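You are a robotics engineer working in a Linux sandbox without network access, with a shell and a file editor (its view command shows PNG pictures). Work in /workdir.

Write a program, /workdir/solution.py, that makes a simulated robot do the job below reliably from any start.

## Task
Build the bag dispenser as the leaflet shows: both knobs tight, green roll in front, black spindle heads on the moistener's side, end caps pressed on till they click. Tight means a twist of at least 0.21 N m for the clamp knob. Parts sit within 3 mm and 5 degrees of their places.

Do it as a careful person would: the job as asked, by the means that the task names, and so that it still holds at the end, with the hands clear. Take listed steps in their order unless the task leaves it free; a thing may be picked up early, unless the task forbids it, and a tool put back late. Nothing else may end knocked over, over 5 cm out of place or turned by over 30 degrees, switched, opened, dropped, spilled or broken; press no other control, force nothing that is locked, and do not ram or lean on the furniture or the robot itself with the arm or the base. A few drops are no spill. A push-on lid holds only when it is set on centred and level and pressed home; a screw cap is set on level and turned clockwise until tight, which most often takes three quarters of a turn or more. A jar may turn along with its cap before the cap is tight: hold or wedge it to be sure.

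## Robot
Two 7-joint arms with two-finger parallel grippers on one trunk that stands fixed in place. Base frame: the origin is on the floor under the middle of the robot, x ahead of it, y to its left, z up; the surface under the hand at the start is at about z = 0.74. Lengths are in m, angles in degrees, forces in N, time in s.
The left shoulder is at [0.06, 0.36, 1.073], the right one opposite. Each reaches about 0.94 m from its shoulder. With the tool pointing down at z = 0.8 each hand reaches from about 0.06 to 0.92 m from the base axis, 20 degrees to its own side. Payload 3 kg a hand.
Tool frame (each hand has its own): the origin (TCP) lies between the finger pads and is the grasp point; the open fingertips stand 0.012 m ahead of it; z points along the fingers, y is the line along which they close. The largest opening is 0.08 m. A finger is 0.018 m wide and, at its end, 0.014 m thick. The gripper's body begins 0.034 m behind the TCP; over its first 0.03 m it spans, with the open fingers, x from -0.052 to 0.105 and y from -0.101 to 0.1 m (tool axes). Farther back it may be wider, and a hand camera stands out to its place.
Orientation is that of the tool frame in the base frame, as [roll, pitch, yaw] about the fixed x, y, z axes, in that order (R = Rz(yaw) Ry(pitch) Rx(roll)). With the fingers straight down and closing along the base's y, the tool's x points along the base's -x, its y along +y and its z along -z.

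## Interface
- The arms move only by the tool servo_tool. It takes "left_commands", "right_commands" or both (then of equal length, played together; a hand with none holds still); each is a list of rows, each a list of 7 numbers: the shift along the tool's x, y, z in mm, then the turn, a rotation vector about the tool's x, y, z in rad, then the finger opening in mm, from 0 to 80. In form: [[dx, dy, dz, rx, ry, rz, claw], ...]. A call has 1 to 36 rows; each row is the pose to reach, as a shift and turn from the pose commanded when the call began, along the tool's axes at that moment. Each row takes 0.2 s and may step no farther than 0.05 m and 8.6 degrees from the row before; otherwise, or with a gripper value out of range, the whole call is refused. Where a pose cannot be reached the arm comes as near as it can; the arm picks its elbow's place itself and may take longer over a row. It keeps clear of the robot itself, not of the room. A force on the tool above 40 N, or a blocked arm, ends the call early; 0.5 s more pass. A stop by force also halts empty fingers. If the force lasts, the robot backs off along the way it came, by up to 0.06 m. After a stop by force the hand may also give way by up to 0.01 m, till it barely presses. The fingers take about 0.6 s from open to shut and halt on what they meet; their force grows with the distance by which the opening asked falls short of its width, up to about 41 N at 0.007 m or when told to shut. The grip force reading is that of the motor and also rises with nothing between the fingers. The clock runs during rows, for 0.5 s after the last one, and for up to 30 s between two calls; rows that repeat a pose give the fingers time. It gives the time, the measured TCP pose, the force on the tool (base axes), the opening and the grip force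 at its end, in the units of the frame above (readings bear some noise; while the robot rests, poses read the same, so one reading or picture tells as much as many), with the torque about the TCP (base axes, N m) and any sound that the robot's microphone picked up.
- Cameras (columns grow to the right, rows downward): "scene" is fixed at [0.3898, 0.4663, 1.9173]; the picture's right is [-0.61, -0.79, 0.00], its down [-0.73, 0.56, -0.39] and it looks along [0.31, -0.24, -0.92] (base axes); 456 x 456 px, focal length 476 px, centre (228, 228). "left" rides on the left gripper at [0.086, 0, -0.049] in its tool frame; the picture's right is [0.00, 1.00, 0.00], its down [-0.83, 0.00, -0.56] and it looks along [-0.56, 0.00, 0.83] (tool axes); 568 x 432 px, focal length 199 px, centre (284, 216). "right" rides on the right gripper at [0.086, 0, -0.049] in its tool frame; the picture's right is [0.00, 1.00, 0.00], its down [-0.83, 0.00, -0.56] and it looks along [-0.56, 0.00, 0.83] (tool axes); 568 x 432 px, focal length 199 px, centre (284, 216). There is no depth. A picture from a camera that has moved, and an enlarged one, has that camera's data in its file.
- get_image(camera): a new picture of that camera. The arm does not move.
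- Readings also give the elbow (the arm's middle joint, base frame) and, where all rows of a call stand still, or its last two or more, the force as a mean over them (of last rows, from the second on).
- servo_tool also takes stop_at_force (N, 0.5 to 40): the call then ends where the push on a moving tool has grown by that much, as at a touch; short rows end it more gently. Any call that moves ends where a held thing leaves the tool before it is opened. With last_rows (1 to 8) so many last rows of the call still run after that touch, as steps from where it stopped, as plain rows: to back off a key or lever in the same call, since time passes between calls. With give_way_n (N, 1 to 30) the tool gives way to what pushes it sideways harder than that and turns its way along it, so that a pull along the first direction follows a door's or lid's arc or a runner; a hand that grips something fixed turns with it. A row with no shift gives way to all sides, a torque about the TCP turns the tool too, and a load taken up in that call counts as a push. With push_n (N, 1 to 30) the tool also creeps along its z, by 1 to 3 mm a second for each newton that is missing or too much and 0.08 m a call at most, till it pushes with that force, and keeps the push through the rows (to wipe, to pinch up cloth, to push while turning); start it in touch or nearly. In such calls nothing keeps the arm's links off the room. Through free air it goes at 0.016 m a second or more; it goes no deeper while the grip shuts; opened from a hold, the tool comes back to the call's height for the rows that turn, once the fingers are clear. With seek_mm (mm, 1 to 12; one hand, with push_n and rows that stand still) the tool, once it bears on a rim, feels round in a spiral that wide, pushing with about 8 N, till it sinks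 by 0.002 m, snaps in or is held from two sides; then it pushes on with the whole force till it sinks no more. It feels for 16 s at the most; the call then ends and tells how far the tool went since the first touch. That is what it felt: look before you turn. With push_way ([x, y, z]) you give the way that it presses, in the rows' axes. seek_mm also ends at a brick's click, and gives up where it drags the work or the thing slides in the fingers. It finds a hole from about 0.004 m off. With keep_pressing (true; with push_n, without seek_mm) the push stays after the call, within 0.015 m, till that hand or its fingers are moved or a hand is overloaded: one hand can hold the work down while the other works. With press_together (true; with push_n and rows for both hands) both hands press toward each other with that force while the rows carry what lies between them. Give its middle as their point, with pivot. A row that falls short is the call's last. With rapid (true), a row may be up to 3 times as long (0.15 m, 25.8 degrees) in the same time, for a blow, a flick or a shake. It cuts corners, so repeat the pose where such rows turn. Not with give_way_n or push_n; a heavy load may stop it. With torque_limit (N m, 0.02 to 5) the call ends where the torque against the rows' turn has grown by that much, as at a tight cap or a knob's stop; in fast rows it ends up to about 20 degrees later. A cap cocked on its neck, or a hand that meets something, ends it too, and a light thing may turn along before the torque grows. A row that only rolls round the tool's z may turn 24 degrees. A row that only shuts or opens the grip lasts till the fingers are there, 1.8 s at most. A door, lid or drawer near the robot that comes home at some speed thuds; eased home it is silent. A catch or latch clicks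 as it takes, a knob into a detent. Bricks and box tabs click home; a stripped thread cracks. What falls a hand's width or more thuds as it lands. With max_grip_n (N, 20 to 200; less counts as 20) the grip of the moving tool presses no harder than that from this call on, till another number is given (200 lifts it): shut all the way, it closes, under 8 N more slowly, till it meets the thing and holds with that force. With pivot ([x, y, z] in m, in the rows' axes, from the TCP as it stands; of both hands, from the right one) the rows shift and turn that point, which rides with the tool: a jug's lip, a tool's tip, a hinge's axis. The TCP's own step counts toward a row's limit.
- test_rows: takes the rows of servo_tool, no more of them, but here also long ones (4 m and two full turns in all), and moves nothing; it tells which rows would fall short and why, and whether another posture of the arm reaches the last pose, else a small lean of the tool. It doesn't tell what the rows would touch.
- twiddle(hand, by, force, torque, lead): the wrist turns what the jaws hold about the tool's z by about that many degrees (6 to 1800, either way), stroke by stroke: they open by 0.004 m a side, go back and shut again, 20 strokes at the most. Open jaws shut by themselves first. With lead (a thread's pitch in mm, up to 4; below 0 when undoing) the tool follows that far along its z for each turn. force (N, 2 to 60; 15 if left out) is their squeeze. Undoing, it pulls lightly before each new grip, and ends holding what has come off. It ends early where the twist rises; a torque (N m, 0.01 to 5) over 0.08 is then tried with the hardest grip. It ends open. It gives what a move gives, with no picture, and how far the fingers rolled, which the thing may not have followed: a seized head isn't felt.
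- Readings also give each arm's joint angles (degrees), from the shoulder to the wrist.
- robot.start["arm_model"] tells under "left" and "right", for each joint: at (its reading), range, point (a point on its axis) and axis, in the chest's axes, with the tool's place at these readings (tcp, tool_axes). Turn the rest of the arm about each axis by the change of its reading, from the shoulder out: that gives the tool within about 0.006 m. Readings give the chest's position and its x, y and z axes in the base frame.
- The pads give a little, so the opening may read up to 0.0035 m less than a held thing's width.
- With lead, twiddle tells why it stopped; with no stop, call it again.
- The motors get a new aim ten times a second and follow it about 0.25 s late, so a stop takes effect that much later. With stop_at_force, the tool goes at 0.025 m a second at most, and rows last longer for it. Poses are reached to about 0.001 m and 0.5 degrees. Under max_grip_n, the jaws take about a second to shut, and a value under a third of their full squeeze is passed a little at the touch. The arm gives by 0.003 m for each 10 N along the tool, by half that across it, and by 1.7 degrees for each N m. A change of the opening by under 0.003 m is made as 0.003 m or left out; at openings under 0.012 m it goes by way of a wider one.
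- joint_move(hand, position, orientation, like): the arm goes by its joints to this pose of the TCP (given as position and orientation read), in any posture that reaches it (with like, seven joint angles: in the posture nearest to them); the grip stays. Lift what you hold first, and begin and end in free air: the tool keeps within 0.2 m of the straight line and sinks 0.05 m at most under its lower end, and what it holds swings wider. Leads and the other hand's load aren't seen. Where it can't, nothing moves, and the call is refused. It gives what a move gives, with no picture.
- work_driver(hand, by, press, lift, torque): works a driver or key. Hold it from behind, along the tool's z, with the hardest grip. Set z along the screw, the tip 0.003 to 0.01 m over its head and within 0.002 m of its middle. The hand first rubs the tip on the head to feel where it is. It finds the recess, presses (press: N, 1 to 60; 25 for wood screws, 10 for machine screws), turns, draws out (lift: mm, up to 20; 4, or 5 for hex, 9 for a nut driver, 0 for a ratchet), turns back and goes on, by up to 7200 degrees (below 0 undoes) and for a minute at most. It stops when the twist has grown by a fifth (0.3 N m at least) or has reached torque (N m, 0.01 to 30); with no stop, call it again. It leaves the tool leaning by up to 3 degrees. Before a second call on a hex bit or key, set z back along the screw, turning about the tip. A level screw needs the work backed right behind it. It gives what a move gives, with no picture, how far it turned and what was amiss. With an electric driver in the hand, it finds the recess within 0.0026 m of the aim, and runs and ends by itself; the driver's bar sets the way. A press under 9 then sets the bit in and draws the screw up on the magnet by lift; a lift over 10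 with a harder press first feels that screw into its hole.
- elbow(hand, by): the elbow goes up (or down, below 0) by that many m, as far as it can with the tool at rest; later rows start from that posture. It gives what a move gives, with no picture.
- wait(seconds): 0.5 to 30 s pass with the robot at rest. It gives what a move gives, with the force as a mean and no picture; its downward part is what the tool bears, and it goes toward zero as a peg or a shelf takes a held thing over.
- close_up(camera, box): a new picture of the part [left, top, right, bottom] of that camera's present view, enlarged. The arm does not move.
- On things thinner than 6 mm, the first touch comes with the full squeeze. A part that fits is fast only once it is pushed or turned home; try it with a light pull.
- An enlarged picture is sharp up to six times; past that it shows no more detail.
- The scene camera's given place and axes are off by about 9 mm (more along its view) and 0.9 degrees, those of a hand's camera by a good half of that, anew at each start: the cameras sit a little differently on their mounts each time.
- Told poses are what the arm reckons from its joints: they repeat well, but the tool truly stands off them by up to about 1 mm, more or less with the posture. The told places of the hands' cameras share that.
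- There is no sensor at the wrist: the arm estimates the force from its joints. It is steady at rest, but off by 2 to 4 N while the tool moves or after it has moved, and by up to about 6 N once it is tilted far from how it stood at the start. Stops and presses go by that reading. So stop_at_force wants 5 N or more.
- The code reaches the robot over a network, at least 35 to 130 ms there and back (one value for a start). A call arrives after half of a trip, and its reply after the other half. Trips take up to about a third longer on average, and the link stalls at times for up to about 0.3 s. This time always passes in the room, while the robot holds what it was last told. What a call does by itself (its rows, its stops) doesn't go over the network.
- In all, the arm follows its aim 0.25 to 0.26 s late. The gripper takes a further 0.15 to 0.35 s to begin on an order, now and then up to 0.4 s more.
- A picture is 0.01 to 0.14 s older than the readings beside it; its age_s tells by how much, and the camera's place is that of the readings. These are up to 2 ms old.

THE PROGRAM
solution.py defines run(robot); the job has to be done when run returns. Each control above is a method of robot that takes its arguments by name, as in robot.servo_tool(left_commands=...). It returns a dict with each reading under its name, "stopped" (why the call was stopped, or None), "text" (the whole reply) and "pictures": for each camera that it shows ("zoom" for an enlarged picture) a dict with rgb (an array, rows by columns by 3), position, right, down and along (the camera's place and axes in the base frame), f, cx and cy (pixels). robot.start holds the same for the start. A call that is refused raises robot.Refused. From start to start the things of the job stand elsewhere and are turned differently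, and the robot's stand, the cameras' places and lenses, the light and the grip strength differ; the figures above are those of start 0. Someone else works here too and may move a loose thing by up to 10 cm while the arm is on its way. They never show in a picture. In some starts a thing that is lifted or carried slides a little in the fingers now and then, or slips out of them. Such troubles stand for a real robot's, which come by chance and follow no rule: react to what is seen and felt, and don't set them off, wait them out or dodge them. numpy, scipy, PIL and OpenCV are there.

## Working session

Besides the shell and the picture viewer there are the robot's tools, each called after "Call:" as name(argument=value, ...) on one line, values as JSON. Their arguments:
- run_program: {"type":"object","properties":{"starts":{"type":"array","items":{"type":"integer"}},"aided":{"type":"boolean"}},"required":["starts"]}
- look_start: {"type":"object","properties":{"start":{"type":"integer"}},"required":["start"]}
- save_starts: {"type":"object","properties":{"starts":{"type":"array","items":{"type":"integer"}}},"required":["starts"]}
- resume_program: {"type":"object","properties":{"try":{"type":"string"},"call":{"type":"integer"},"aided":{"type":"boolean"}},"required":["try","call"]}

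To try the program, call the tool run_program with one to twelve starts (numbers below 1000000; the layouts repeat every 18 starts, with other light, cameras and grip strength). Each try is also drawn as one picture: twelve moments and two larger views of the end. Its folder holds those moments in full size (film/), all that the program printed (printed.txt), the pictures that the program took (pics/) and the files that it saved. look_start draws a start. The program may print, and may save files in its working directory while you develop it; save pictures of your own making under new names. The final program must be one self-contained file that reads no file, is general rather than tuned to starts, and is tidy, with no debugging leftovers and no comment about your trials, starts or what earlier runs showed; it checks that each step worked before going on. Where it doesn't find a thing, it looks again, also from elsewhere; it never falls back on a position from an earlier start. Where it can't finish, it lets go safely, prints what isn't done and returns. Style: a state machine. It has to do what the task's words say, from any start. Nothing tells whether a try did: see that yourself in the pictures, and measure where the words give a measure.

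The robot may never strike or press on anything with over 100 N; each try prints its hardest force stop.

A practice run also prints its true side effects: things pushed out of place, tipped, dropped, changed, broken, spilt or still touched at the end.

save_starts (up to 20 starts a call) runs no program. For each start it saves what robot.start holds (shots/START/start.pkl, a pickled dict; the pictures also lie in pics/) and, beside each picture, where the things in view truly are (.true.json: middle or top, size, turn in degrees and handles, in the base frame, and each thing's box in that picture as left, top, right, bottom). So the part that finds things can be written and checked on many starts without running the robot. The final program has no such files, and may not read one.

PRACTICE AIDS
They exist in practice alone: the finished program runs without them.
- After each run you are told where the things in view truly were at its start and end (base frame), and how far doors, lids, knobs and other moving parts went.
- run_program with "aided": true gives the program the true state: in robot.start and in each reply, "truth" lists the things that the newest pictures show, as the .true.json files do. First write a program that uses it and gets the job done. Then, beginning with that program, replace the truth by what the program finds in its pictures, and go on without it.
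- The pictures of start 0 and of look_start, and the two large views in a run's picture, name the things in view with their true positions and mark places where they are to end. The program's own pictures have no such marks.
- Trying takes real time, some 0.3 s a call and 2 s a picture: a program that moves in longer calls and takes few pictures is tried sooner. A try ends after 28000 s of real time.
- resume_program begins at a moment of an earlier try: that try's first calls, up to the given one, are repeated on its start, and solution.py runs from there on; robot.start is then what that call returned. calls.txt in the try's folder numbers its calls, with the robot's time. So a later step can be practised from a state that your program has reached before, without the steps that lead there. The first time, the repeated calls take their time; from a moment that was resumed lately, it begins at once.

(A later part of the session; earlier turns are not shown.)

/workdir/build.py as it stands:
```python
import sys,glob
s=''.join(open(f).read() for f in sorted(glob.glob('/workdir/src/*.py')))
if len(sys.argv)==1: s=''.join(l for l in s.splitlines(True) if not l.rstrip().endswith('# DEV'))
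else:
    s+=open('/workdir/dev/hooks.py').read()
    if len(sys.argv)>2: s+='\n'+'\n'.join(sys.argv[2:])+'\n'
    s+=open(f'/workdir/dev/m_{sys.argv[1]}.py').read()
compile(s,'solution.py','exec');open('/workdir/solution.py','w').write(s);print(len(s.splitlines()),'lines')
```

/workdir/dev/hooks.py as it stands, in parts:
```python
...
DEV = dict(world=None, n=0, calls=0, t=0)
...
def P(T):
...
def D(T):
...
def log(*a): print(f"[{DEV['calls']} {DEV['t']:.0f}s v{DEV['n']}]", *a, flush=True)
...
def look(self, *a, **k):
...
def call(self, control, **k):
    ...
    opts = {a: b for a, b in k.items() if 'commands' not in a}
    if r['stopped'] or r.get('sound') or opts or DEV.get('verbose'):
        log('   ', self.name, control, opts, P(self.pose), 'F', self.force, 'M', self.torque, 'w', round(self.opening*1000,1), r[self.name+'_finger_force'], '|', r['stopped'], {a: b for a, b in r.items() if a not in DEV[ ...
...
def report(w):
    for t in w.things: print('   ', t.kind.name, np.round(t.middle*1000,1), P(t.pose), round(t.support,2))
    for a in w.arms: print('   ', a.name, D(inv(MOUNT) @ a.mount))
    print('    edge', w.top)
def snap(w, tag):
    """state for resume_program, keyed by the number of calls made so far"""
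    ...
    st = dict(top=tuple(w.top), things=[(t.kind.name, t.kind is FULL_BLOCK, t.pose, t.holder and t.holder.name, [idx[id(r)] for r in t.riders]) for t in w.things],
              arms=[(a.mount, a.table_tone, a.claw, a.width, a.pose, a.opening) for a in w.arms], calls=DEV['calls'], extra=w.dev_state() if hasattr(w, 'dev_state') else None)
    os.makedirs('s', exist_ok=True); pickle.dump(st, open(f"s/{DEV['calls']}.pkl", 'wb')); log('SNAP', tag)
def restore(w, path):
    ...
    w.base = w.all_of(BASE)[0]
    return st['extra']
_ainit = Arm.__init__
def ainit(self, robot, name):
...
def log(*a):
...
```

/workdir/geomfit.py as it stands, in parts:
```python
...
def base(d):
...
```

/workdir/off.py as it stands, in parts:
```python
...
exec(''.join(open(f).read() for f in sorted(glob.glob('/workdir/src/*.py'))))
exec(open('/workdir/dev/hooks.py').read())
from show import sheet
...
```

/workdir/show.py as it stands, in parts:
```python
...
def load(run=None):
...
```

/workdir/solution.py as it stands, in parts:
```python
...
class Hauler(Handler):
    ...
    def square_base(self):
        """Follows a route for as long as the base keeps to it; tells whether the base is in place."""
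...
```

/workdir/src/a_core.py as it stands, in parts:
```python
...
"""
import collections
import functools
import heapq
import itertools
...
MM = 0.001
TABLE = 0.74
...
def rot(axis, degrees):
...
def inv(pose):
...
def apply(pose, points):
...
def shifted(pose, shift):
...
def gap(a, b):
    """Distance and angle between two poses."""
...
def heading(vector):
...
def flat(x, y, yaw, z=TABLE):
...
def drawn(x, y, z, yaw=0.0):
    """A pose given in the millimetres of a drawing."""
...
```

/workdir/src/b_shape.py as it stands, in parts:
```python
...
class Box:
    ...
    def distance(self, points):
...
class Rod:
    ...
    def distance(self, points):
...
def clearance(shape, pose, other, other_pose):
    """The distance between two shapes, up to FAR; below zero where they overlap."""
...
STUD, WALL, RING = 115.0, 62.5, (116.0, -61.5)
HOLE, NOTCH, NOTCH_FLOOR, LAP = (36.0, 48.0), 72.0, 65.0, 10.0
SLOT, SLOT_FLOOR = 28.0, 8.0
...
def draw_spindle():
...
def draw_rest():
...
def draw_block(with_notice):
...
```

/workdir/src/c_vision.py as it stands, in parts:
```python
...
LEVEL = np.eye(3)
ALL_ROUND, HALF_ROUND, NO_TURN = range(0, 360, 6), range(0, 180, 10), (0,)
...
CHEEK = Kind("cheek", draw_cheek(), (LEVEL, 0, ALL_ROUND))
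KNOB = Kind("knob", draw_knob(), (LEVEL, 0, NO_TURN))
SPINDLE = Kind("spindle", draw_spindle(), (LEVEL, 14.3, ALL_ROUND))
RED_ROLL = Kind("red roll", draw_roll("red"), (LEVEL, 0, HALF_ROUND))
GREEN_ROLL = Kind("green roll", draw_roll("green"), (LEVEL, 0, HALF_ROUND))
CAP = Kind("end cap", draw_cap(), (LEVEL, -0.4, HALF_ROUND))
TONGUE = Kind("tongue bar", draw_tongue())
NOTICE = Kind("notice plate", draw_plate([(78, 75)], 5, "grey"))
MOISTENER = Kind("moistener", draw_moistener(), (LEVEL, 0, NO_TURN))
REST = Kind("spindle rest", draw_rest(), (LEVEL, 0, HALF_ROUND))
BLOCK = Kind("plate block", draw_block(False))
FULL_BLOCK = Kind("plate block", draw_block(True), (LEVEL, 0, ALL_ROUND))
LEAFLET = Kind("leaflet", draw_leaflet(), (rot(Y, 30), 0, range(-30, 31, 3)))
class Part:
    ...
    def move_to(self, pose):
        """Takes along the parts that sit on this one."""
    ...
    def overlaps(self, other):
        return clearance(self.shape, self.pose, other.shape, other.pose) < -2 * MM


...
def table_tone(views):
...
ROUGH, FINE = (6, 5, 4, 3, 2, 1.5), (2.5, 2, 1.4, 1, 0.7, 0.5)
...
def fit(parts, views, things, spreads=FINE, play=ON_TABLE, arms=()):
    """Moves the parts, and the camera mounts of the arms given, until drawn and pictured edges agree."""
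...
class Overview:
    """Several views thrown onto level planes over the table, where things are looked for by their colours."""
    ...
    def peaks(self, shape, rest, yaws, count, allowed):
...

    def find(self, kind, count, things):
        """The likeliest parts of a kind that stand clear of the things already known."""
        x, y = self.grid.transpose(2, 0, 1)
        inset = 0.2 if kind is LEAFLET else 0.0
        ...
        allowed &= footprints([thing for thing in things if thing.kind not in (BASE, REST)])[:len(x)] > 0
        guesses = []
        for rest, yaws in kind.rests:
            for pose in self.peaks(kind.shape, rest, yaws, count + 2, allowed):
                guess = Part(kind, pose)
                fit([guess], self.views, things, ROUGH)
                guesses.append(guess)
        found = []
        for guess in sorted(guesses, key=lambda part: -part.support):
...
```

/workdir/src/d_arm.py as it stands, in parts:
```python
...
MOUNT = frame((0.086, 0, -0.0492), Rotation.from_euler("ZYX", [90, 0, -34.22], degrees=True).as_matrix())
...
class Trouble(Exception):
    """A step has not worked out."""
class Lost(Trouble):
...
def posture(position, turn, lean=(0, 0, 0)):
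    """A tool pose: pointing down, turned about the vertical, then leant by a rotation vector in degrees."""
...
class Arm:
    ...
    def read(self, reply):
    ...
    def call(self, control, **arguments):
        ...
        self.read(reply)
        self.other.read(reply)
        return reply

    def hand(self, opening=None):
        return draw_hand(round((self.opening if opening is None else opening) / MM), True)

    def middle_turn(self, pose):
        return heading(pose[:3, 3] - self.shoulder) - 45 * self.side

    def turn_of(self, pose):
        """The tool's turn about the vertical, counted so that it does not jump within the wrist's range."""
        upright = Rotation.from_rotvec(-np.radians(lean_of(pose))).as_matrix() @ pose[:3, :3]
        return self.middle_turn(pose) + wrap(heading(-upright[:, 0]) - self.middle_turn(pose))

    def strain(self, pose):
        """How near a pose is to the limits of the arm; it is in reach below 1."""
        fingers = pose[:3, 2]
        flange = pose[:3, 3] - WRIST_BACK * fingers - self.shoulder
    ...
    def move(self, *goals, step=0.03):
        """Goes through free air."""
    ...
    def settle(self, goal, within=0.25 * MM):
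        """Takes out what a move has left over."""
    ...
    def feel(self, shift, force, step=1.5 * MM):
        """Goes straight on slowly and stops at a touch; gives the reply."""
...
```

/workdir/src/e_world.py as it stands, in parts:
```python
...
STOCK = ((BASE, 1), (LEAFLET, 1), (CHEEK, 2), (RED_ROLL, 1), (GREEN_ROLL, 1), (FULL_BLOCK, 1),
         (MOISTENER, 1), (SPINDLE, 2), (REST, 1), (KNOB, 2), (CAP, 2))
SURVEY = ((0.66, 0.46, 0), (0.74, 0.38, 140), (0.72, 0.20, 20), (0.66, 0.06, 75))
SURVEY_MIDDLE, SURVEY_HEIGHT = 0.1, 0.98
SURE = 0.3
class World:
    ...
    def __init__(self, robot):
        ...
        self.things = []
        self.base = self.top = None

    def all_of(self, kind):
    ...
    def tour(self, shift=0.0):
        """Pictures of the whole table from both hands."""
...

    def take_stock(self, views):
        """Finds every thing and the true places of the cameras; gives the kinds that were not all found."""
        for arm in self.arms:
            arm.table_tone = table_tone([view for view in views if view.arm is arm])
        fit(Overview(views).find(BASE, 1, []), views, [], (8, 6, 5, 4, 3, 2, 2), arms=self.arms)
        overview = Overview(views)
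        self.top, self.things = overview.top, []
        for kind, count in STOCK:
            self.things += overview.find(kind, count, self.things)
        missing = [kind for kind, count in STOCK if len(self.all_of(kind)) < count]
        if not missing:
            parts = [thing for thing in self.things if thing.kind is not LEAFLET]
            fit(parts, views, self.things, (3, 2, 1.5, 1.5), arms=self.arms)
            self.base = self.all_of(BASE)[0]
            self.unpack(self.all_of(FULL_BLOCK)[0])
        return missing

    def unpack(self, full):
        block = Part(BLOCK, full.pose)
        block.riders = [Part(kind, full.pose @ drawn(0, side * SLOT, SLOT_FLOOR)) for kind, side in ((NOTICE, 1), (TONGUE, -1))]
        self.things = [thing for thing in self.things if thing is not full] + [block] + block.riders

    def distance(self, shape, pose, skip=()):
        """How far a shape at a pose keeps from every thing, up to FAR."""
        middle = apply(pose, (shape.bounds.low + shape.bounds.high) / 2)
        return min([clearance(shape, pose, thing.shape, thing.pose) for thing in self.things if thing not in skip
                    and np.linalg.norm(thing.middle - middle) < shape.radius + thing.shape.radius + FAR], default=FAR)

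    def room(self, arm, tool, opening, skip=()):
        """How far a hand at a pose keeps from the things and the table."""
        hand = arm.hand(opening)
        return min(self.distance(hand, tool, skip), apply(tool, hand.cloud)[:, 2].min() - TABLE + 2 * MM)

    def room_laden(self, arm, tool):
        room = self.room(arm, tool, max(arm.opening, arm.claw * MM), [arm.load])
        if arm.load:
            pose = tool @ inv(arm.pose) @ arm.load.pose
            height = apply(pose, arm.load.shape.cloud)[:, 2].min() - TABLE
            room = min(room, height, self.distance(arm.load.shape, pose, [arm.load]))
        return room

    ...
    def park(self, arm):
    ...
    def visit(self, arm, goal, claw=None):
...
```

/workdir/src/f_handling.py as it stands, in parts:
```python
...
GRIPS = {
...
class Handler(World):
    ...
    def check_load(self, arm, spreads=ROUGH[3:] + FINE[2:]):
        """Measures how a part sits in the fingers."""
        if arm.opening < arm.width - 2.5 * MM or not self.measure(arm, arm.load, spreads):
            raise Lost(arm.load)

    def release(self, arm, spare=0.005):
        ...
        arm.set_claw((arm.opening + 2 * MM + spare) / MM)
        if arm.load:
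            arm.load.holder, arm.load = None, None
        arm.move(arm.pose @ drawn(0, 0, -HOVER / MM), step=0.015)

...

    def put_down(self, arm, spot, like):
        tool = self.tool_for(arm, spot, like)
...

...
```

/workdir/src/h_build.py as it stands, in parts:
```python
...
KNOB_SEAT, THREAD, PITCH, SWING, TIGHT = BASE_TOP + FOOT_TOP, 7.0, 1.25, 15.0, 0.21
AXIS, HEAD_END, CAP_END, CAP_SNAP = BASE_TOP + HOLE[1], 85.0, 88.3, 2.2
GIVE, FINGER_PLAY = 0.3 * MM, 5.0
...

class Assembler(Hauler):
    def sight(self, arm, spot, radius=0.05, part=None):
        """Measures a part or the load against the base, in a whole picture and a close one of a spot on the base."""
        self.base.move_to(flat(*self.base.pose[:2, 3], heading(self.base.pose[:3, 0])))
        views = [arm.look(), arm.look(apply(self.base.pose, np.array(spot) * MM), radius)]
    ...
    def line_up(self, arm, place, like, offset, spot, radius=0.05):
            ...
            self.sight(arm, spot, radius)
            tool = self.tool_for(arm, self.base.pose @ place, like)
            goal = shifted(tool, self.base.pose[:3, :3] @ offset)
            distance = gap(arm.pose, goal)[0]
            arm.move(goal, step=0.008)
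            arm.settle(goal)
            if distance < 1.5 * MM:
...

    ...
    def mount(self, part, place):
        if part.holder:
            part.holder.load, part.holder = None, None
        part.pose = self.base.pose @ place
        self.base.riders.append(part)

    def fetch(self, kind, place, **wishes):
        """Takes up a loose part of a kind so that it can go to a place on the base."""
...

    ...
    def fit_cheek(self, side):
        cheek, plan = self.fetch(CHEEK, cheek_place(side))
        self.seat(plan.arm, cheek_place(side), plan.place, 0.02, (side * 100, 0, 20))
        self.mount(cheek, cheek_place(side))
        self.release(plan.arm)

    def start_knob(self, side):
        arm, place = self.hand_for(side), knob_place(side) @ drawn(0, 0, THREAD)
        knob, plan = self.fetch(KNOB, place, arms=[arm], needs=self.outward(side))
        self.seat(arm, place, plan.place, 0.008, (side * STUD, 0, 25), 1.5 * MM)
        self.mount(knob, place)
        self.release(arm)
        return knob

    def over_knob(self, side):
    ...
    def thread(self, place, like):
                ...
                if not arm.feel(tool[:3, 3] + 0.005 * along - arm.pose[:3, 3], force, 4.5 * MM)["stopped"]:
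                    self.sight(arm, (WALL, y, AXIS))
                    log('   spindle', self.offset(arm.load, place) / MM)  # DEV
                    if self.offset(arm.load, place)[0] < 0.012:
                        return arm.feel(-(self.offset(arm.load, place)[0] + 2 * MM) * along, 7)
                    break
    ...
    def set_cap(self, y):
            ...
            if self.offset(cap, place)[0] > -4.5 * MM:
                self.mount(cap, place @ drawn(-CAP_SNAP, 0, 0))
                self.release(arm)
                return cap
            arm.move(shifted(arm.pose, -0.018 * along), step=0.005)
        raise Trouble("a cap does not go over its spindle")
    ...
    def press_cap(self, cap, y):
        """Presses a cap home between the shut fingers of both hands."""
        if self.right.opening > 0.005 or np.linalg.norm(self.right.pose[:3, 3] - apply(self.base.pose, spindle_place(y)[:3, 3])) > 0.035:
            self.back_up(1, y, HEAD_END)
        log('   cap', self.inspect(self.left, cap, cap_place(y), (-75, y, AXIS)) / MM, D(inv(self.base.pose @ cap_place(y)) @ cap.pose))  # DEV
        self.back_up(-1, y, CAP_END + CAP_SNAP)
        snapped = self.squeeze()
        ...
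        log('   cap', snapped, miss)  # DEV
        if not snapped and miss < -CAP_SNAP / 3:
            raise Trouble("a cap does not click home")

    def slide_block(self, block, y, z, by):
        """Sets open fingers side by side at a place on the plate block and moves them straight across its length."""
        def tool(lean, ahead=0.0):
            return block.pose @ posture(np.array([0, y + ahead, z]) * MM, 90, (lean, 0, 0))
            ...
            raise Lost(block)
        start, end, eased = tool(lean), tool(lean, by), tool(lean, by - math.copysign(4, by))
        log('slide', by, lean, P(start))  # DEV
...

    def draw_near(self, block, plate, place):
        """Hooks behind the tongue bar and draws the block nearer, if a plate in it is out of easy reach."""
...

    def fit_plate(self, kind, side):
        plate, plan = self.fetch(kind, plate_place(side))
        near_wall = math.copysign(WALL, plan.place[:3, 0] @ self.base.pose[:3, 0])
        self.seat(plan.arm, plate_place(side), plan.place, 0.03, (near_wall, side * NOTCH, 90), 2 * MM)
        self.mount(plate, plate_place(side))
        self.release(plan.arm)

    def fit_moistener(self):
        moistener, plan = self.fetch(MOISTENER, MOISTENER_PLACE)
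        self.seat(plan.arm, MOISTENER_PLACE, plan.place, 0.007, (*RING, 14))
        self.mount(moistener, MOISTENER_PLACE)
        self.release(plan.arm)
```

View /workdir/tmp/a.png

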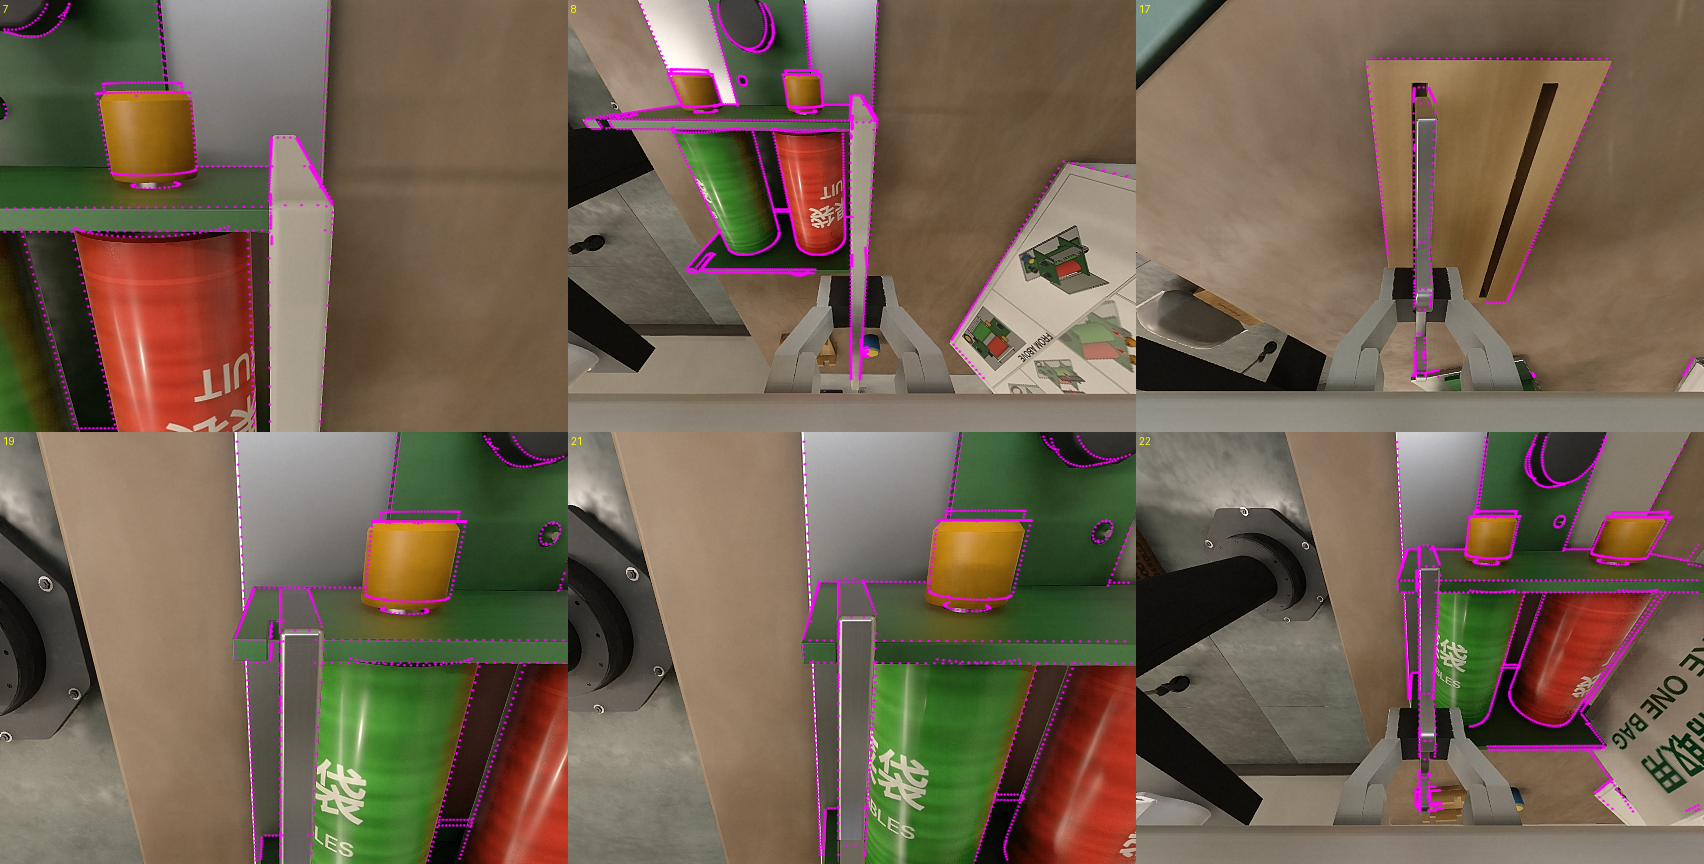

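```bash
cd /workdir
python3 - <<'EOF'
def sub(p, *pairs):
    s=open(p).read()
    for a,b in pairs:
        assert s.count(a)==1,(p,a,s.count(a))
        s=s.replace(a,b)
    open(p,'w').write(s)
sub('src/a_core.py',("import collections\n","import collections\nimport enum\n"))
sub('src/b_shape.py',("72.0, 65.0, 10.0","72.0, 65.0, 8.0"))
sub('src/c_vision.py',
 ('draw_spindle(), (LEVEL, 14.3, ALL_ROUND))','draw_spindle(), (rot(Y, 2.3), 0, ALL_ROUND), (LEVEL, 14.3, ALL_ROUND))'),
 ('draw_block(False))','draw_block(False), (LEVEL, 0, HALF_ROUND))'),
 ('''    def find(self, kind, count, things):
        """The likeliest parts of a kind that stand clear of the things already known."""
''','''    def find(self, kind, count, things, earlier=()):
        """The likeliest parts of a kind that stand clear of the things already known; earlier poses are tried too."""
        if count < 1:
            return []
'''),
 ('''        guesses = []
        for rest, yaws in kind.rests:
            for pose in self.peaks(kind.shape, rest, yaws, count + 2, allowed):
                guess = Part(kind, pose)
                fit([guess], self.views, things, ROUGH)
                guesses.append(guess)
''','''        poses = [pose for rest, yaws in kind.rests for pose in self.peaks(kind.shape, rest, yaws, count + 2, allowed)]
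        guesses = [Part(kind, pose) for pose in (*poses, *earlier)]
        for guess in guesses:
            fit([guess], self.views, things, ROUGH)
'''))
sub('src/d_arm.py',
 ('''        self.other.read(reply)
        return reply
''','''        self.other.read(reply)
        self.mind_load()
        self.other.mind_load()
        return reply

    def mind_load(self):
        part = self.load
        if part and not self.claw and self.opening < self.width - 2.5 * MM:
            self.width = self.opening
            if self.opening < 2 * MM:
                self.let_go()
            raise Trouble(f"the {part.kind.name} has slipped in the fingers")

    def let_go(self):
        if self.load:
            self.load.holder, self.load = None, None
'''))
s=open('src/e_world.py').read()
old=s[s.index("    def take_stock(self, views):"):s.index("    def distance(self, shape")]
new='''    def take_stock(self, views):
        """Finds every thing and the true places of the cameras; gives the kinds that were not all found."""
        for arm in self.arms:
            arm.mount, arm.table_tone = MOUNT, table_tone([view for view in views if view.arm is arm])
        fit(Overview(views).find(BASE, 1, []), views, [], (8, 6, 5, 4, 3, 2, 2), arms=self.arms)
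        overview = Overview(views)
        self.top, self.things = overview.top, []
        for kind, count in STOCK:
            self.things += overview.find(kind, count, self.things)
        missing = [kind for kind, count in STOCK if len(self.all_of(kind)) < count]
        if not missing:
            parts = [thing for thing in self.things if thing.kind is not LEAFLET]
            fit(parts, views, self.things, (3, 2, 1.5, 1.5), arms=self.arms)
            self.base = self.all_of(BASE)[0]
            self.unpack(self.all_of(FULL_BLOCK)[0])
        return missing

    def unpack(self, full):
        self.block = Part(BLOCK, full.pose)
        self.block.riders = [Part(kind, full.pose @ slot) for kind, slot in SLOTS.items()]
        self.things = [thing for thing in self.things if thing is not full] + [self.block] + self.block.riders

    def retake_stock(self, views):
        """Finds every thing anew, with the base and the block keeping what they carry; gives the kinds that are missing."""
        overview, earlier, missing = Overview(views, self.top), self.things, []
        self.things = self.all_of(LEAFLET)
        for carrier in (self.base, self.block):
            if not self.follow(carrier, overview):
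                missing.append(carrier.kind)
            self.things += [carrier, *carrier.riders]
        for kind, count in STOCK[2:] + ((NOTICE, 1), (TONGUE, 1)):
            if kind is not FULL_BLOCK:
                poses = [thing.pose for thing in earlier if thing.kind is kind and thing not in self.things]
                self.things += overview.find(kind, count - len(self.all_of(kind)), self.things, poses)
                if len(self.all_of(kind)) < count:
                    missing.append(kind)
        return missing

    def follow(self, carrier, overview):
        """Finds the base or the block where it was, or where it has been moved to."""
        before, trials = carrier.pose, []
        kind = FULL_BLOCK if carrier is self.block and len(carrier.riders) > 1 else carrier.kind
        for pose in [before] + [guess.pose for guess in overview.find(kind, 1, self.things)]:
            carrier.move_to(min(pose, pose @ drawn(0, 0, 0, 180), key=lambda turned: gap(before, turned)[1]))
            fit([carrier], overview.views, self.things, ROUGH)
            trials.append((carrier.support, carrier.pose))
        support, pose = max(trials, key=lambda trial: trial[0])
        carrier.move_to(pose if support >= SURE else before)
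        return support >= SURE

'''
s=s.replace(old,new).replace("self.base = self.top = None","self.base = self.block = self.top = None")
s=s.replace("SURVEY = ((0.66","SLOTS = {NOTICE: drawn(0, SLOT, SLOT_FLOOR), TONGUE: drawn(0, -SLOT, SLOT_FLOOR)}\nSURVEY = ((0.66")
open('src/e_world.py','w').write(s)
s=open('src/f_handling.py').read()
old=s[s.index("    def put_down(self"):]
new='''    def put_down(self, arm, spot, like, clear=0.005):
        """Sets the load down; from a height of clear on, it goes by touch."""
        part = arm.load
        self.visit(arm, shifted(self.tool_for(arm, spot, like), (clear + 0.02) * Z))
        self.measure(arm, part)
        above = shifted(self.tool_for(arm, spot, like), clear * Z)
        arm.move(above, step=0.01)
        arm.settle(above)
        arm.feel(-(clear + 1 * MM) * Z, 7)
        self.release(arm, 0.012)
        part.pose = spot
        return self.measure(arm, part)

    def lying(self, kind, pose):
        """How a kind of part lies on the table under a pose."""
        return flat(*pose[:2, 3], heading(pose[:3, 0])) @ kind.rests[0][0]

    def unload(self, arm):
        """Empties a hand: a plate goes back into its slot, any other part onto a free spot of the table."""
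        part = arm.load
        if part.kind in SLOTS:
            slot = self.block.pose @ SLOTS[part.kind]
            if self.put_down(arm, slot, slot @ GRIPS[part.kind][0].pose if part.kind is NOTICE else arm.pose, 0.015):
                self.block.riders.append(part)
            return
        for spot in self.free_spots(part, self.lying(part.kind, part.pose)):
            tool = self.tool_for(arm, spot, arm.pose)
            if arm.strain(tool) < 0.8 and self.room(arm, tool, arm.opening + 0.014, [part]) > 1 * MM:
                self.put_down(arm, spot, arm.pose)
                return
        raise Trouble(f"there is no place to put the {part.kind.name} down")

    def shift_to(self, part, spots):
        """Carries a part to the first of some spots that a hand can bring it to."""
        for spot in spots:
            plan = self.take(part, spot)
            if plan:
                if not self.put_down(plan.arm, spot, plan.place):
                    raise Lost(part)
                return
        raise Trouble(f"there is no place to which a hand can bring the {part.kind.name}")

    def relay(self, part, target, wishes):
        """Puts a part down at a place from where it can be brought to a target as wished."""
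        def leads_on(spot):
            lies, part.pose = part.pose, spot
            plan, part.pose = self.choose(part, target, **wishes), lies
            return plan

        spots = self.free_spots(part, self.lying(part.kind, target)) if part.kind.rests else ()
        self.shift_to(part, filter(leads_on, itertools.islice(spots, 0, 90, 3)))

    def set_aside(self, part, keep_off):
        self.shift_to(part, itertools.islice(self.free_spots(part, part.pose, keep_off), 0, 40, 2))
'''
s=s.replace(old,new)
open('src/f_handling.py','w').write(s)
sub('src/f_handling.py',
 ('''        if arm.load:
            arm.load.holder, arm.load = None, None
''','''        arm.let_go()
'''),
 ("if arm.opening < arm.width - 2.5 * MM or not self.measure(arm, arm.load, spreads):","if not self.measure(arm, arm.load, spreads):"))
sub('src/h_build.py',
 ("85.0, 88.3, 2.2","85.0, 87.0, 2.3"),
 ('''        if part.holder:
            part.holder.load, part.holder = None, None
''','''        if part.holder:
            part.holder.let_go()
'''),
 ('''            tool = self.tool_for(arm, self.base.pose @ place, like)
            goal = shifted(tool, self.base.pose[:3, :3] @ offset)
''','''            tool = self.tool_for(arm, self.base.pose @ place, like)
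            if gap(tool, like)[1] > 15 or self.room(arm, tool, arm.opening, [arm.load, arm.other.load]) < -1.5 * MM:
                raise Trouble(f"the {arm.load.kind.name} sits awry in the fingers")
            goal = shifted(tool, self.base.pose[:3, :3] @ offset)
'''),
 ('''    def fetch(self, kind, place, **wishes):''','''    def leave(self, arm, place, spot):
        """Lets go of a seated part and looks whether it has stayed in its place."""
        part = arm.load
        self.release(arm)
        part.pose = self.base.pose @ place
        self.sight(arm, spot, part=part)
        log('   left', part.kind.name, self.offset(part, place) / MM)  # DEV
        if np.linalg.norm(self.offset(part, place)) > 4 * MM:
            raise Trouble(f"the {part.kind.name} has not stayed in its place")
        self.mount(part, place)
        return part

    def fetch(self, kind, place, **wishes):'''),
 ('''        cheek, plan = self.fetch(CHEEK, cheek_place(side))
        self.seat(plan.arm, cheek_place(side), plan.place, 0.02, (side * 100, 0, 20))
        self.mount(cheek, cheek_place(side))
        self.release(plan.arm)
''','''        place, spot = cheek_place(side), (side * 100, 0, 20)
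        _, plan = self.fetch(CHEEK, place)
        self.seat(plan.arm, place, plan.place, 0.02, spot)
        self.leave(plan.arm, place, spot)
'''),
 ('''        knob, plan = self.fetch(KNOB''','''        _, plan = self.fetch(KNOB'''),
 ('''        self.mount(knob, place)
        self.release(arm)
        return knob
''','''        return self.leave(arm, place, (side * STUD, 0, 25))
'''),
 ('''                    self.sight(arm, (WALL, y, AXIS))
                    log('   spindle', self.offset(arm.load, place) / MM)  # DEV
                    if self.offset(arm.load, place)[0] < 0.012:
''','''                    if self.measure(arm, arm.load) and self.offset(arm.load, place)[0] < 0.012:
'''),
 ("        if not snapped and miss < -CAP_SNAP / 3:","        if not snapped and miss < -CAP_SNAP:"),
 ('''        plate, plan = self.fetch(kind, plate_place(side))
        near_wall = math.copysign(WALL, plan.place[:3, 0] @ self.base.pose[:3, 0])
        self.seat(plan.arm, plate_place(side), plan.place, 0.03, (near_wall, side * NOTCH, 90), 2 * MM)
        self.mount(plate, plate_place(side))
        self.release(plan.arm)
''','''        _, plan = self.fetch(kind, plate_place(side))
        spot = math.copysign(WALL, plan.place[:3, 0] @ self.base.pose[:3, 0]), side * NOTCH, 90
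        self.seat(plan.arm, plate_place(side), plan.place, 0.027, spot, 4 * MM)
        self.leave(plan.arm, plate_place(side), spot)
'''),
 ('''        moistener, plan = self.fetch(MOISTENER''','''        _, plan = self.fetch(MOISTENER'''),
 ('''        self.mount(moistener, MOISTENER_PLACE)
        self.release(plan.arm)
''','''        self.leave(plan.arm, MOISTENER_PLACE, (*RING, 14))
'''),
 ("        log('   cap', self.inspect(self.left, cap, cap_place(y), (-75, y, AXIS)) / MM, D(inv(self.base.pose @ cap_place(y)) @ cap.pose))  # DEV\n",""),
 ('''                self.mount(cap, place @ drawn(-CAP_SNAP, 0, 0))
                self.release(arm)
                return cap
''','''                return self.leave(arm, place @ drawn(-CAP_SNAP - 1, 0, 0), (-75, y, AXIS))
'''),
 ('''        if self.right.opening > 0.005 or np.linalg.norm(self.right.pose[:3, 3] - apply(self.base.pose, spindle_place(y)[:3, 3])) > 0.035:
''','''        if gap(self.right.pose, self.base.pose @ spindle_place(y))[0] > 0.035:
'''))
EOF
cat > src/i_job.py <<'EOF'


# ---------------------------------------------------------------- the job

class State(enum.Enum):
    SURVEY = "find all the parts"
    BASE = "turn the base toward the robot"
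    CHEEKS = "set the cheeks on the base"
    KNOBS = "screw both knobs tight"
    ROLLS = "hang the rolls on their spindles"
    CAPS = "press the end caps on"
    PLATES = "set the notice plate and the tongue bar in their notches"
    MOISTENER = "put the moistener in its ring"
    INSPECT = "check the finished dispenser"
    RECOVER = "clear the hands"
    GIVE_UP = "stop safely"
    END = "end"


STEPS = list(State)[1:list(State).index(State.INSPECT) + 1]
ROLLS = ((RED_ROLL, HOLE[0]), (GREEN_ROLL, -HOLE[0]))
PATIENCE, MOST_HAULS = 6, 30


class Job(Assembler):
    """The state machine. Each state skips what is already done, so after any trouble the job begins again at SURVEY."""

    def __init__(self, robot):
        super().__init__(robot)
        self.setbacks = collections.Counter()
        self.step, self.hauls = STEPS[0], 0
        self.fast = set()
        self.block_home = None

    def run(self):
        state = State.SURVEY
        while state is not State.END:
            self.step = state if state in STEPS else self.step
            log('STATE', state.name)  # DEV
            try:
                state = getattr(self, "on_" + state.name.lower())()
            except Trouble as trouble:
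                print(f"While trying to {state.value}: {trouble}.")
                log('TROUBLE', state.name, trouble)  # DEV
                self.setbacks[state] += 1
                state = State.RECOVER if self.setbacks[state] < PATIENCE else State.GIVE_UP
            if self.base: snap(self, state.name)  # DEV

    def fitted(self, kind, place):
        return next((part for part in self.base.riders
                     if part.kind is kind and np.linalg.norm(self.offset(part, place)) < 0.012), None)

    def on_survey(self):
        views = self.tour(0.04 * (0, 1, -1)[self.setbacks[State.SURVEY] % 3])
        missing = self.retake_stock(views) if self.base else self.take_stock(views)
        report(self)  # DEV
        if missing:
            raise Trouble("not found: " + ", ".join(kind.name for kind in missing))
        return State.BASE

    def on_base(self):
        if self.base.riders or self.square_base():
            return State.CHEEKS
        self.hauls += 1
        return State.BASE if self.hauls < MOST_HAULS else State.GIVE_UP

    def on_cheeks(self):
        for side in (1, -1):
            if not self.fitted(CHEEK, cheek_place(side)):
                self.fit_cheek(side)
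        return State.KNOBS

    def on_knobs(self):
        for side in (1, -1):
            knob = self.fitted(KNOB, knob_place(side)) or self.start_knob(side)
            if knob not in self.fast:
                self.tighten(knob, side)
                self.fast.add(knob)
        return State.ROLLS

    def on_rolls(self):
        for kind, y in ROLLS:
            if not self.fitted(kind, roll_place(y)):
                self.hang_roll(kind, y)
        return State.CAPS

    def on_caps(self):
        for _, y in ROLLS:
            cap = self.fitted(CAP, cap_place(y)) or self.set_cap(y)
            if cap not in self.fast:
                self.press_cap(cap, y)
                self.fast.add(cap)
        if not self.fitted(NOTICE, plate_place(1)):
            for kind, y in ROLLS:
                self.centre_roll(self.fitted(kind, roll_place(y)), y)
        return State.PLATES

    def on_plates(self):
        for kind, side in ((NOTICE, 1), (TONGUE, -1)):
            if not self.fitted(kind, plate_place(side)):
                self.draw_near(self.all_of(kind)[0], plate_place(side))
                self.fit_plate(kind, side)
        self.push_back()
        return State.MOISTENER

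    def on_moistener(self):
        if not self.fitted(MOISTENER, MOISTENER_PLACE):
            self.fit_moistener()
        return State.INSPECT

    def on_inspect(self):
        """Looks at the dispenser from both ends and measures every part against the base."""
        views = []
        for side in (1, -1):
            arm = self.hand_for(side)
            self.visit(arm, self.base.pose @ posture(np.array([side * 90, 0, 190]) * MM, 90 + 90 * side), 80)
            views.append(arm.look())
            self.park(arm)
        fit([self.base], views, self.things, ROUGH[2:] + FINE[2:], AS_SEEN)
        for part in self.base.riders:
            before = part.pose
            fit([part], views, self.things, ROUGH[2:] + FINE[2:], ASTRAY)
            log('   final', part.kind.name, round(part.support, 2), D(inv(before) @ part.pose))  # DEV
            part.pose = before
        print("The dispenser is built.")
        return State.END

    def clear_hands(self):
        for arm in sorted(self.arms, key=lambda arm: arm.load is not None):
            if arm.load:
                self.unload(arm)
            elif arm.pose[2, 3] < TABLE + 0.16:
                self.release(arm)
            self.park(arm)

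    def on_recover(self):
        self.clear_hands()
        return State.SURVEY

    def on_give_up(self):
        print("Not done: " + "; ".join(step.value for step in STEPS[STEPS.index(self.step):]) + ".")
        try:
            self.clear_hands()
        except Trouble as trouble:
            print(f"The hands could not be cleared: {trouble}.")
        return State.END


def run(robot):
    Job(robot).run()
EOF
python3 - <<'EOF'
def sub(p, *pairs):
    s=open(p).read()
    for a,b in pairs:
        assert s.count(a)==1,(p,a,s.count(a))
        s=s.replace(a,b)
    open(p,'w').write(s)
s=open('/workdir/src/h_build.py').read()
old=s[s.index("    def draw_near(self"):s.index("    def fit_plate(self")]
new='''    def draw_near(self, plate, place):
        """Hooks behind the tongue bar and draws the block nearer, if a plate in it is out of easy reach."""
        block, stands = self.block, self.block.pose
        for way in range(0, 160 if plate in block.riders else 0, 10):
            block.move_to(stands @ drawn(0, -way, 0))
            plan = self.choose(plate, self.base.pose @ place)
            block.move_to(stands)
            if plan and plan.arm.strain(plan.pick) < (0.6 if way else 0.85):
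                if way:
                    self.slide_block(-9, 38, -way - FINGER_PLAY)
                return

    def push_back(self):
        """Pushes the block back to where it stood before it was drawn near."""
        for _ in range(3):
            way = 0 if self.block_home is None else (inv(self.block.pose) @ self.block_home)[1, 3] / MM
            if way < 15:
                return
            self.slide_block(-68, 19, way + FINGER_PLAY)
        raise Trouble("the plate block does not go back to its place")

'''
open('/workdir/src/h_build.py','w').write(s.replace(old,new))
sub('/workdir/src/h_build.py',
 ('''    def slide_block(self, block, y, z, by):
        """Sets open fingers side by side at a place on the plate block and moves them straight across its length."""
''','''    def slide_block(self, y, z, by):
        """Sets open fingers side by side at a place on the plate block and moves them straight across its length."""
        block = self.block

'''),
 ('''        start, end, eased = tool''','''        self.block_home = block.pose if self.block_home is None else self.block_home
        start, end, eased = tool'''),
 ("class Assembler(Hauler):\n","class Assembler(Hauler):\n    block_home = None\n\n"))
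sub('/workdir/src/i_job.py',("        self.block_home = None\n",""))
sub('/workdir/dev/hooks.py',
 ("""    for t in w.things: print('   ', t.kind.name, np.round(t.middle*1000,1), P(t.pose), round(t.support,2))
    for a in w.arms: print('   ', a.name, D(inv(MOUNT) @ a.mount))
    print('    edge', w.top)""","""    for t in w.things: log('    stock', t.kind.name, np.round(t.middle*1000,1), P(t.pose), round(t.support,2))
    for a in w.arms: log('    mount', a.name, D(inv(MOUNT) @ a.mount))"""),
 ("extra=w.dev_state() if hasattr(w, 'dev_state') else None)","extra=dict(fast=[idx[id(t)] for t in getattr(w, 'fast', ()) if id(t) in idx], home=w.block_home))"),
 ("    return st['extra']\n","    w.block = w.all_of(BLOCK)[0]\n    if st['extra']: w.fast = {w.things[k] for k in st['extra']['fast']}; w.block_home = st['extra']['home']\n"),
 ("if r['stopped'] or r.get('sound') or opts","if r['stopped'] or r.get('heard') or opts"))
EOF
: > dev/m_full.py; python3 build.py full; python3 - <<'EOF'
import subprocess
print(subprocess.run("cd /workdir; python3 -m pyflakes solution.py | head -20",shell=True,capture_output=True,text=True))
EOF
cat > t10.py <<'EOF'
from off import *
import time
r=sys.argv[1]
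w,vs=views(r,range(8),restore=False); t0=time.time()
print(w.take_stock(vs),time.time()-t0); report(w); t0=time.time()
print(w.retake_stock(vs),time.time()-t0); report(w)
EOF
python3 t10.py 18.25
```

```text
1990 lines
CompletedProcess(args='cd /workdir; python3 -m pyflakes solution.py | head -20', returncode=0, stdout='', stderr='
python3.13: No module named pyflakes\n')Traceback (most recent call last):
  File "/workdir/t10.py", line 4, in <module>
    w,vs=views(r,range(8),restore=False); t0=time.time()
         ~~~~~^^^^^^^^^^^^^^^^^^^^^^^^^^
  File "/workdir/off.py", line 16, in views
    d=pickle.load(open(f'{rundir(r)}/v/{i:03d}.pkl','rb'));a=getattr(w,d['name']);a.pose=d['tool'];a.opening=d['opening']
                          ~~~~~~^^^
  File "/workdir/off.py", line 10, in rundir
    return sorted(glob.glob(f'/workdir/runs/{int(r[0]):03d}_*'+(f'start{r[1]}' if r[1:] else '')))[0]
           ~~~~~~~~~~~~~~~~~~~~~~~~~~~~~~~~~~~~~~~~~~~~~~~~~~~~~~~~~~~~~~~~~~~~~~~~~~~~~~~~~~~~~~~^^^
IndexError: list index out of range
```

```bash
cd /workdir; ls runs | tr '\n' ' '; python3 t10.py 18.30
```

```text
002_start0 003_start7 005_start7 006_start7 007_start7 008_start0 009_start0 010_start10 011_start0 012_start0 012_start15 013_start0 013_start15 014_start0 015_start0 016_start0 017_start0 017_start1 017_start15 018_start20 018_start21 018_start22 018_start23 018_start24 018_start26 018_start27 018_start29 018_start30 018_start31 018_start32 018_start34 019_start25 020_start25 021_start25 022_start25 023_start25 024_start25 025_start25 026_start25 027_start25 028_start25 029_start25 030_start25 031_start25 032_start25 033_start25 034_start25 035_start25 036_start25 037_start25 038_start25 039_start25 [] 17.33358669281006
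[0 0s v0]     stock base [786.3  92.8 754. ] [786.3  92.8 740. ] [   0.     0.  -115.5] 0.65
[0 0s v0]     stock leaflet [1080.5  -67.6  875.2] [1002.4  -81.1  742. ] [-0.  30.   9.8] 0.61
[0 0s v0]     stock cheek [ 838.7 -176.8  782.5] [ 851.5 -202.3  740. ] [  0.    0.  116.7] 0.74
[0 0s v0]     stock cheek [864.1 326.5 782.5] [867.7 298.2 740. ] [ 0.   0.  97.3] 0.7
[0 0s v0]     stock red roll [704.2 364.4 765.8] [704.1 364.4 765.8] [ 0.   0.  70.2] 0.7
[0 0s v0]     stock green roll [606.2 363.3 765.8] [606.1 363.3 765.8] [ 0.  0. 89.] 0.7
[0 0s v0]     stock moistener [ 804.1 -322.7  756.2] [ 804.1 -322.7  740. ] [0.  0.  0.7] 0.56
[0 0s v0]     stock spindle [ 611.3 -290.9  766. ] [ 625.2 -352.1  766. ] [  0.    0.  102.8] 0.62
[0 0s v0]     stock spindle [ 670.1 -277.6  766. ] [ 684.1 -338.8  766. ] [  0.    0.  102.9] 0.63
[0 0s v0]     stock spindle rest [ 636.9 -251.   754. ] [ 636.9 -251.   740. ] [ 0.   0.  11.7] 0.13
[0 0s v0]     stock knob [591.4 -52.2 755.5] [591.4 -52.4 740. ] [0. 0. 0.] 0.7
[0 0s v0]     stock knob [ 601.5 -145.5  755.5] [ 601.5 -145.7  740. ] [0. 0. 0.] 0.6
[0 0s v0]     stock end cap [593.4 472.5 751.5] [593.4 472.5 751.5] [ 0.  0. 87.] 0.62
[0 0s v0]     stock end cap [648.4 503.3 751.5] [648.4 503.3 751.5] [ 0.   0.  87.1] 0.49
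[0 0s v0]     stock plate block [916.4 498.2 750. ] [916.4 498.2 740. ] [   0.     0.  -105.5] 0.0
[0 0s v0]     stock notice plate [943.3 490.7 785.5] [943.3 490.7 748. ] [   0.     0.  -105.5] 0.0
[0 0s v0]     stock tongue bar [889.4 505.7 771. ] [889.4 505.7 748. ] [   0.     0.  -105.5] 0.0
[0 0s v0]     mount left [ 4.95  6.45 12.12] [ 0.19 -0.16  0.03]
[0 0s v0]     mount right [-1.52 -0.43  5.85] [-0.04 -0.61 -0.7 ]
[] 14.630597829818726
[0 0s v0]     stock leaflet [1080.5  -67.6  875.2] [1002.4  -81.1  742. ] [-0.  30.   9.8] 0.61
[0 0s v0]     stock base [786.3  92.8 754. ] [786.3  92.8 740. ] [   0.     0.  -115.6] 0.63
[0 0s v0]     stock plate block [916.6 498.2 750. ] [916.6 498.2 740. ] [   0.     0.  -105.6] 0.66
[0 0s v0]     stock notice plate [943.5 490.7 785.5] [943.5 490.7 748. ] [   0.     0.  -105.6] 0.59
[0 0s v0]     stock tongue bar [889.6 505.8 771. ] [889.6 505.8 748. ] [   0.     0.  -105.6] 0.66
[0 0s v0]     stock cheek [ 838.7 -176.8  782.5] [ 851.5 -202.3  740. ] [  0.    0.  116.7] 0.74
[0 0s v0]     stock cheek [ 838.7 -176.8  782.5] [ 851.5 -202.3  740. ] [  0.    0.  116.7] 0.73
[0 0s v0]     stock red roll [704.2 364.4 765.8] [704.2 364.4 765.8] [ 0.   0.  70.1] 0.7
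[0 0s v0]     stock green roll [605.6 363.4 765.8] [605.5 363.4 765.8] [ 0.   0.  88.4] 0.74
[0 0s v0]     stock moistener [ 804.1 -322.8  756.2] [ 804.1 -322.8  740. ] [0.  0.  1.6] 0.55
[0 0s v0]     stock spindle [ 670.2 -277.6  766. ] [ 684.1 -338.8  766. ] [  0.    0.  102.9] 0.63
[0 0s v0]     stock spindle [ 670.2 -277.6  766. ] [ 684.1 -338.8  766. ] [  0.    0.  102.9] 0.63
[0 0s v0]     stock spindle rest [ 638.5 -272.1  754. ] [ 638.5 -272.1  740. ] [  0.    0.  102.7] 0.34
[0 0s v0]     stock knob [591.4 -52.2 755.5] [591.4 -52.4 740. ] [ 0.  0. -0.] 0.7
[0 0s v0]     stock knob [591.4 -52.2 755.5] [591.4 -52.4 740. ] [0. 0. 0.] 0.7
[0 0s v0]     stock end cap [593.4 472.5 751.5] [593.4 472.5 751.5] [ 0.   0.  86.6] 0.63
[0 0s v0]     stock end cap [648.4 502.9 751.5] [648.4 502.9 751.5] [ 0.   0.  82.7] 0.5
[0 0s v0]     mount left [ 4.95  6.45 12.12] [ 0.19 -0.16  0.03]
[0 0s v0]     mount right [-1.52 -0.43  5.85] [-0.04 -0.61 -0.7 ]
```

```bash
cd /workdir; cat > ed.py <<'EOF'
def sub(p, *pairs):
    p='/workdir/'+p; s=open(p).read()
    for a,b in pairs:
        assert s.count(a)==1,(p,a,s.count(a))
        s=s.replace(a,b)
    open(p,'w').write(s)
def between(p, a, b, new):
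    p='/workdir/'+p; s=open(p).read(); i=s.index(a); j=s.index(b,i) if b else len(s)
    open(p,'w').write(s[:i]+new+s[j:])
EOF
python3 - <<'EOF'
from ed import *
sub('src/c_vision.py',
 ("        return clearance(self.shape, self.pose, other.shape, other.pose) < -2 * MM",
  "        return (np.linalg.norm(self.middle - other.middle) < 0.008\n                or clearance(self.shape, self.pose, other.shape, other.pose) < -2 * MM)"),
 ("draw_rest(), (LEVEL, 0, HALF_ROUND))","draw_rest(), (LEVEL, 0, HALF_ROUND[:9]), (LEVEL, 0, HALF_ROUND[9:]))"))
EOF
cat t1.py; python3 t1.py 18.20 18.21 18.22 18.23 18.24 18.26 > tmp/o1.txt 2>&1 & python3 t1.py 18.27 18.29 18.30 18.31 18.32 18.34 > tmp/o2.txt 2>&1; wait; cat tmp/o1.txt tmp/o2.txt | cut -c1-250
```

```text
from off import *
import time
NM={'base':'dispenser base','cheek':'dispenser cheek','knob':'clamp knob','spindle':'roll spindle','red roll':'red produce roll','green roll':'green produce roll','moistener':'finger moistener','tongue bar':'tongue bar'}
def check(w,s):
    T=truth(s);out=[]
    for t in w.things:
        c=[np.linalg.norm(np.array(u['centre'][:2])-t.middle[:2]) for u in T if u['name']==NM.get(t.kind.name,t.kind.name)]
        e=min(c)*1000 if c else 0
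        if t.kind not in (NOTICE,TONGUE,BLOCK) and t.support<0.38 or e>2.5: out.append(f"{t.kind.name[-5:]} {t.support:.2f}/{e:.1f}")
    return ', '.join(out)
if __name__=='__main__':
  for r in sys.argv[1:]:
    w,vs=views(r,range(8));s=int(rundir(r).split('start')[1]);t=time.time()
    for a in w.arms:a.mount=MOUNT
    w.things=[];m=w.take_stock(vs);print(r,[k.name for k in m],round(time.time()-t),np.round(w.top,2),check(w,s),flush=True)
  over(vs,w.things,4,.75)
18.20 [] 17 [ 0.55 -0.45  0.73] 
18.21 [] 19 [ 0.55 -0.55  0.63] indle 0.37/1.7, d cap 0.36/0.8
18.22 [] 22 [ 0.55 -0.5   0.68] 
18.23 [] 22 [ 0.55 -0.56  0.53] 
18.24 [] 18 [ 0.55 -0.56  0.58] tener 0.36/1.5
18.26 [] 21 [ 0.55 -0.54  0.63] 
18.27 [] 23 [ 0.55 -0.45  0.73] d cap 0.34/1.8
18.29 [] 22 [ 0.55 -0.55  0.63] 
18.30 [] 21 [ 0.55 -0.5   0.68]  rest 0.20/4.2
18.31 [] 21 [ 0.55 -0.45  0.73] 
18.32 [] 19 [ 0.55 -0.54  0.63] 
18.34 [] 19 [ 0.55 -0.5   0.68] d cap 0.29/4.2
```

```bash
cd /workdir; python3 build.py full
```

```text
1991 lines
```

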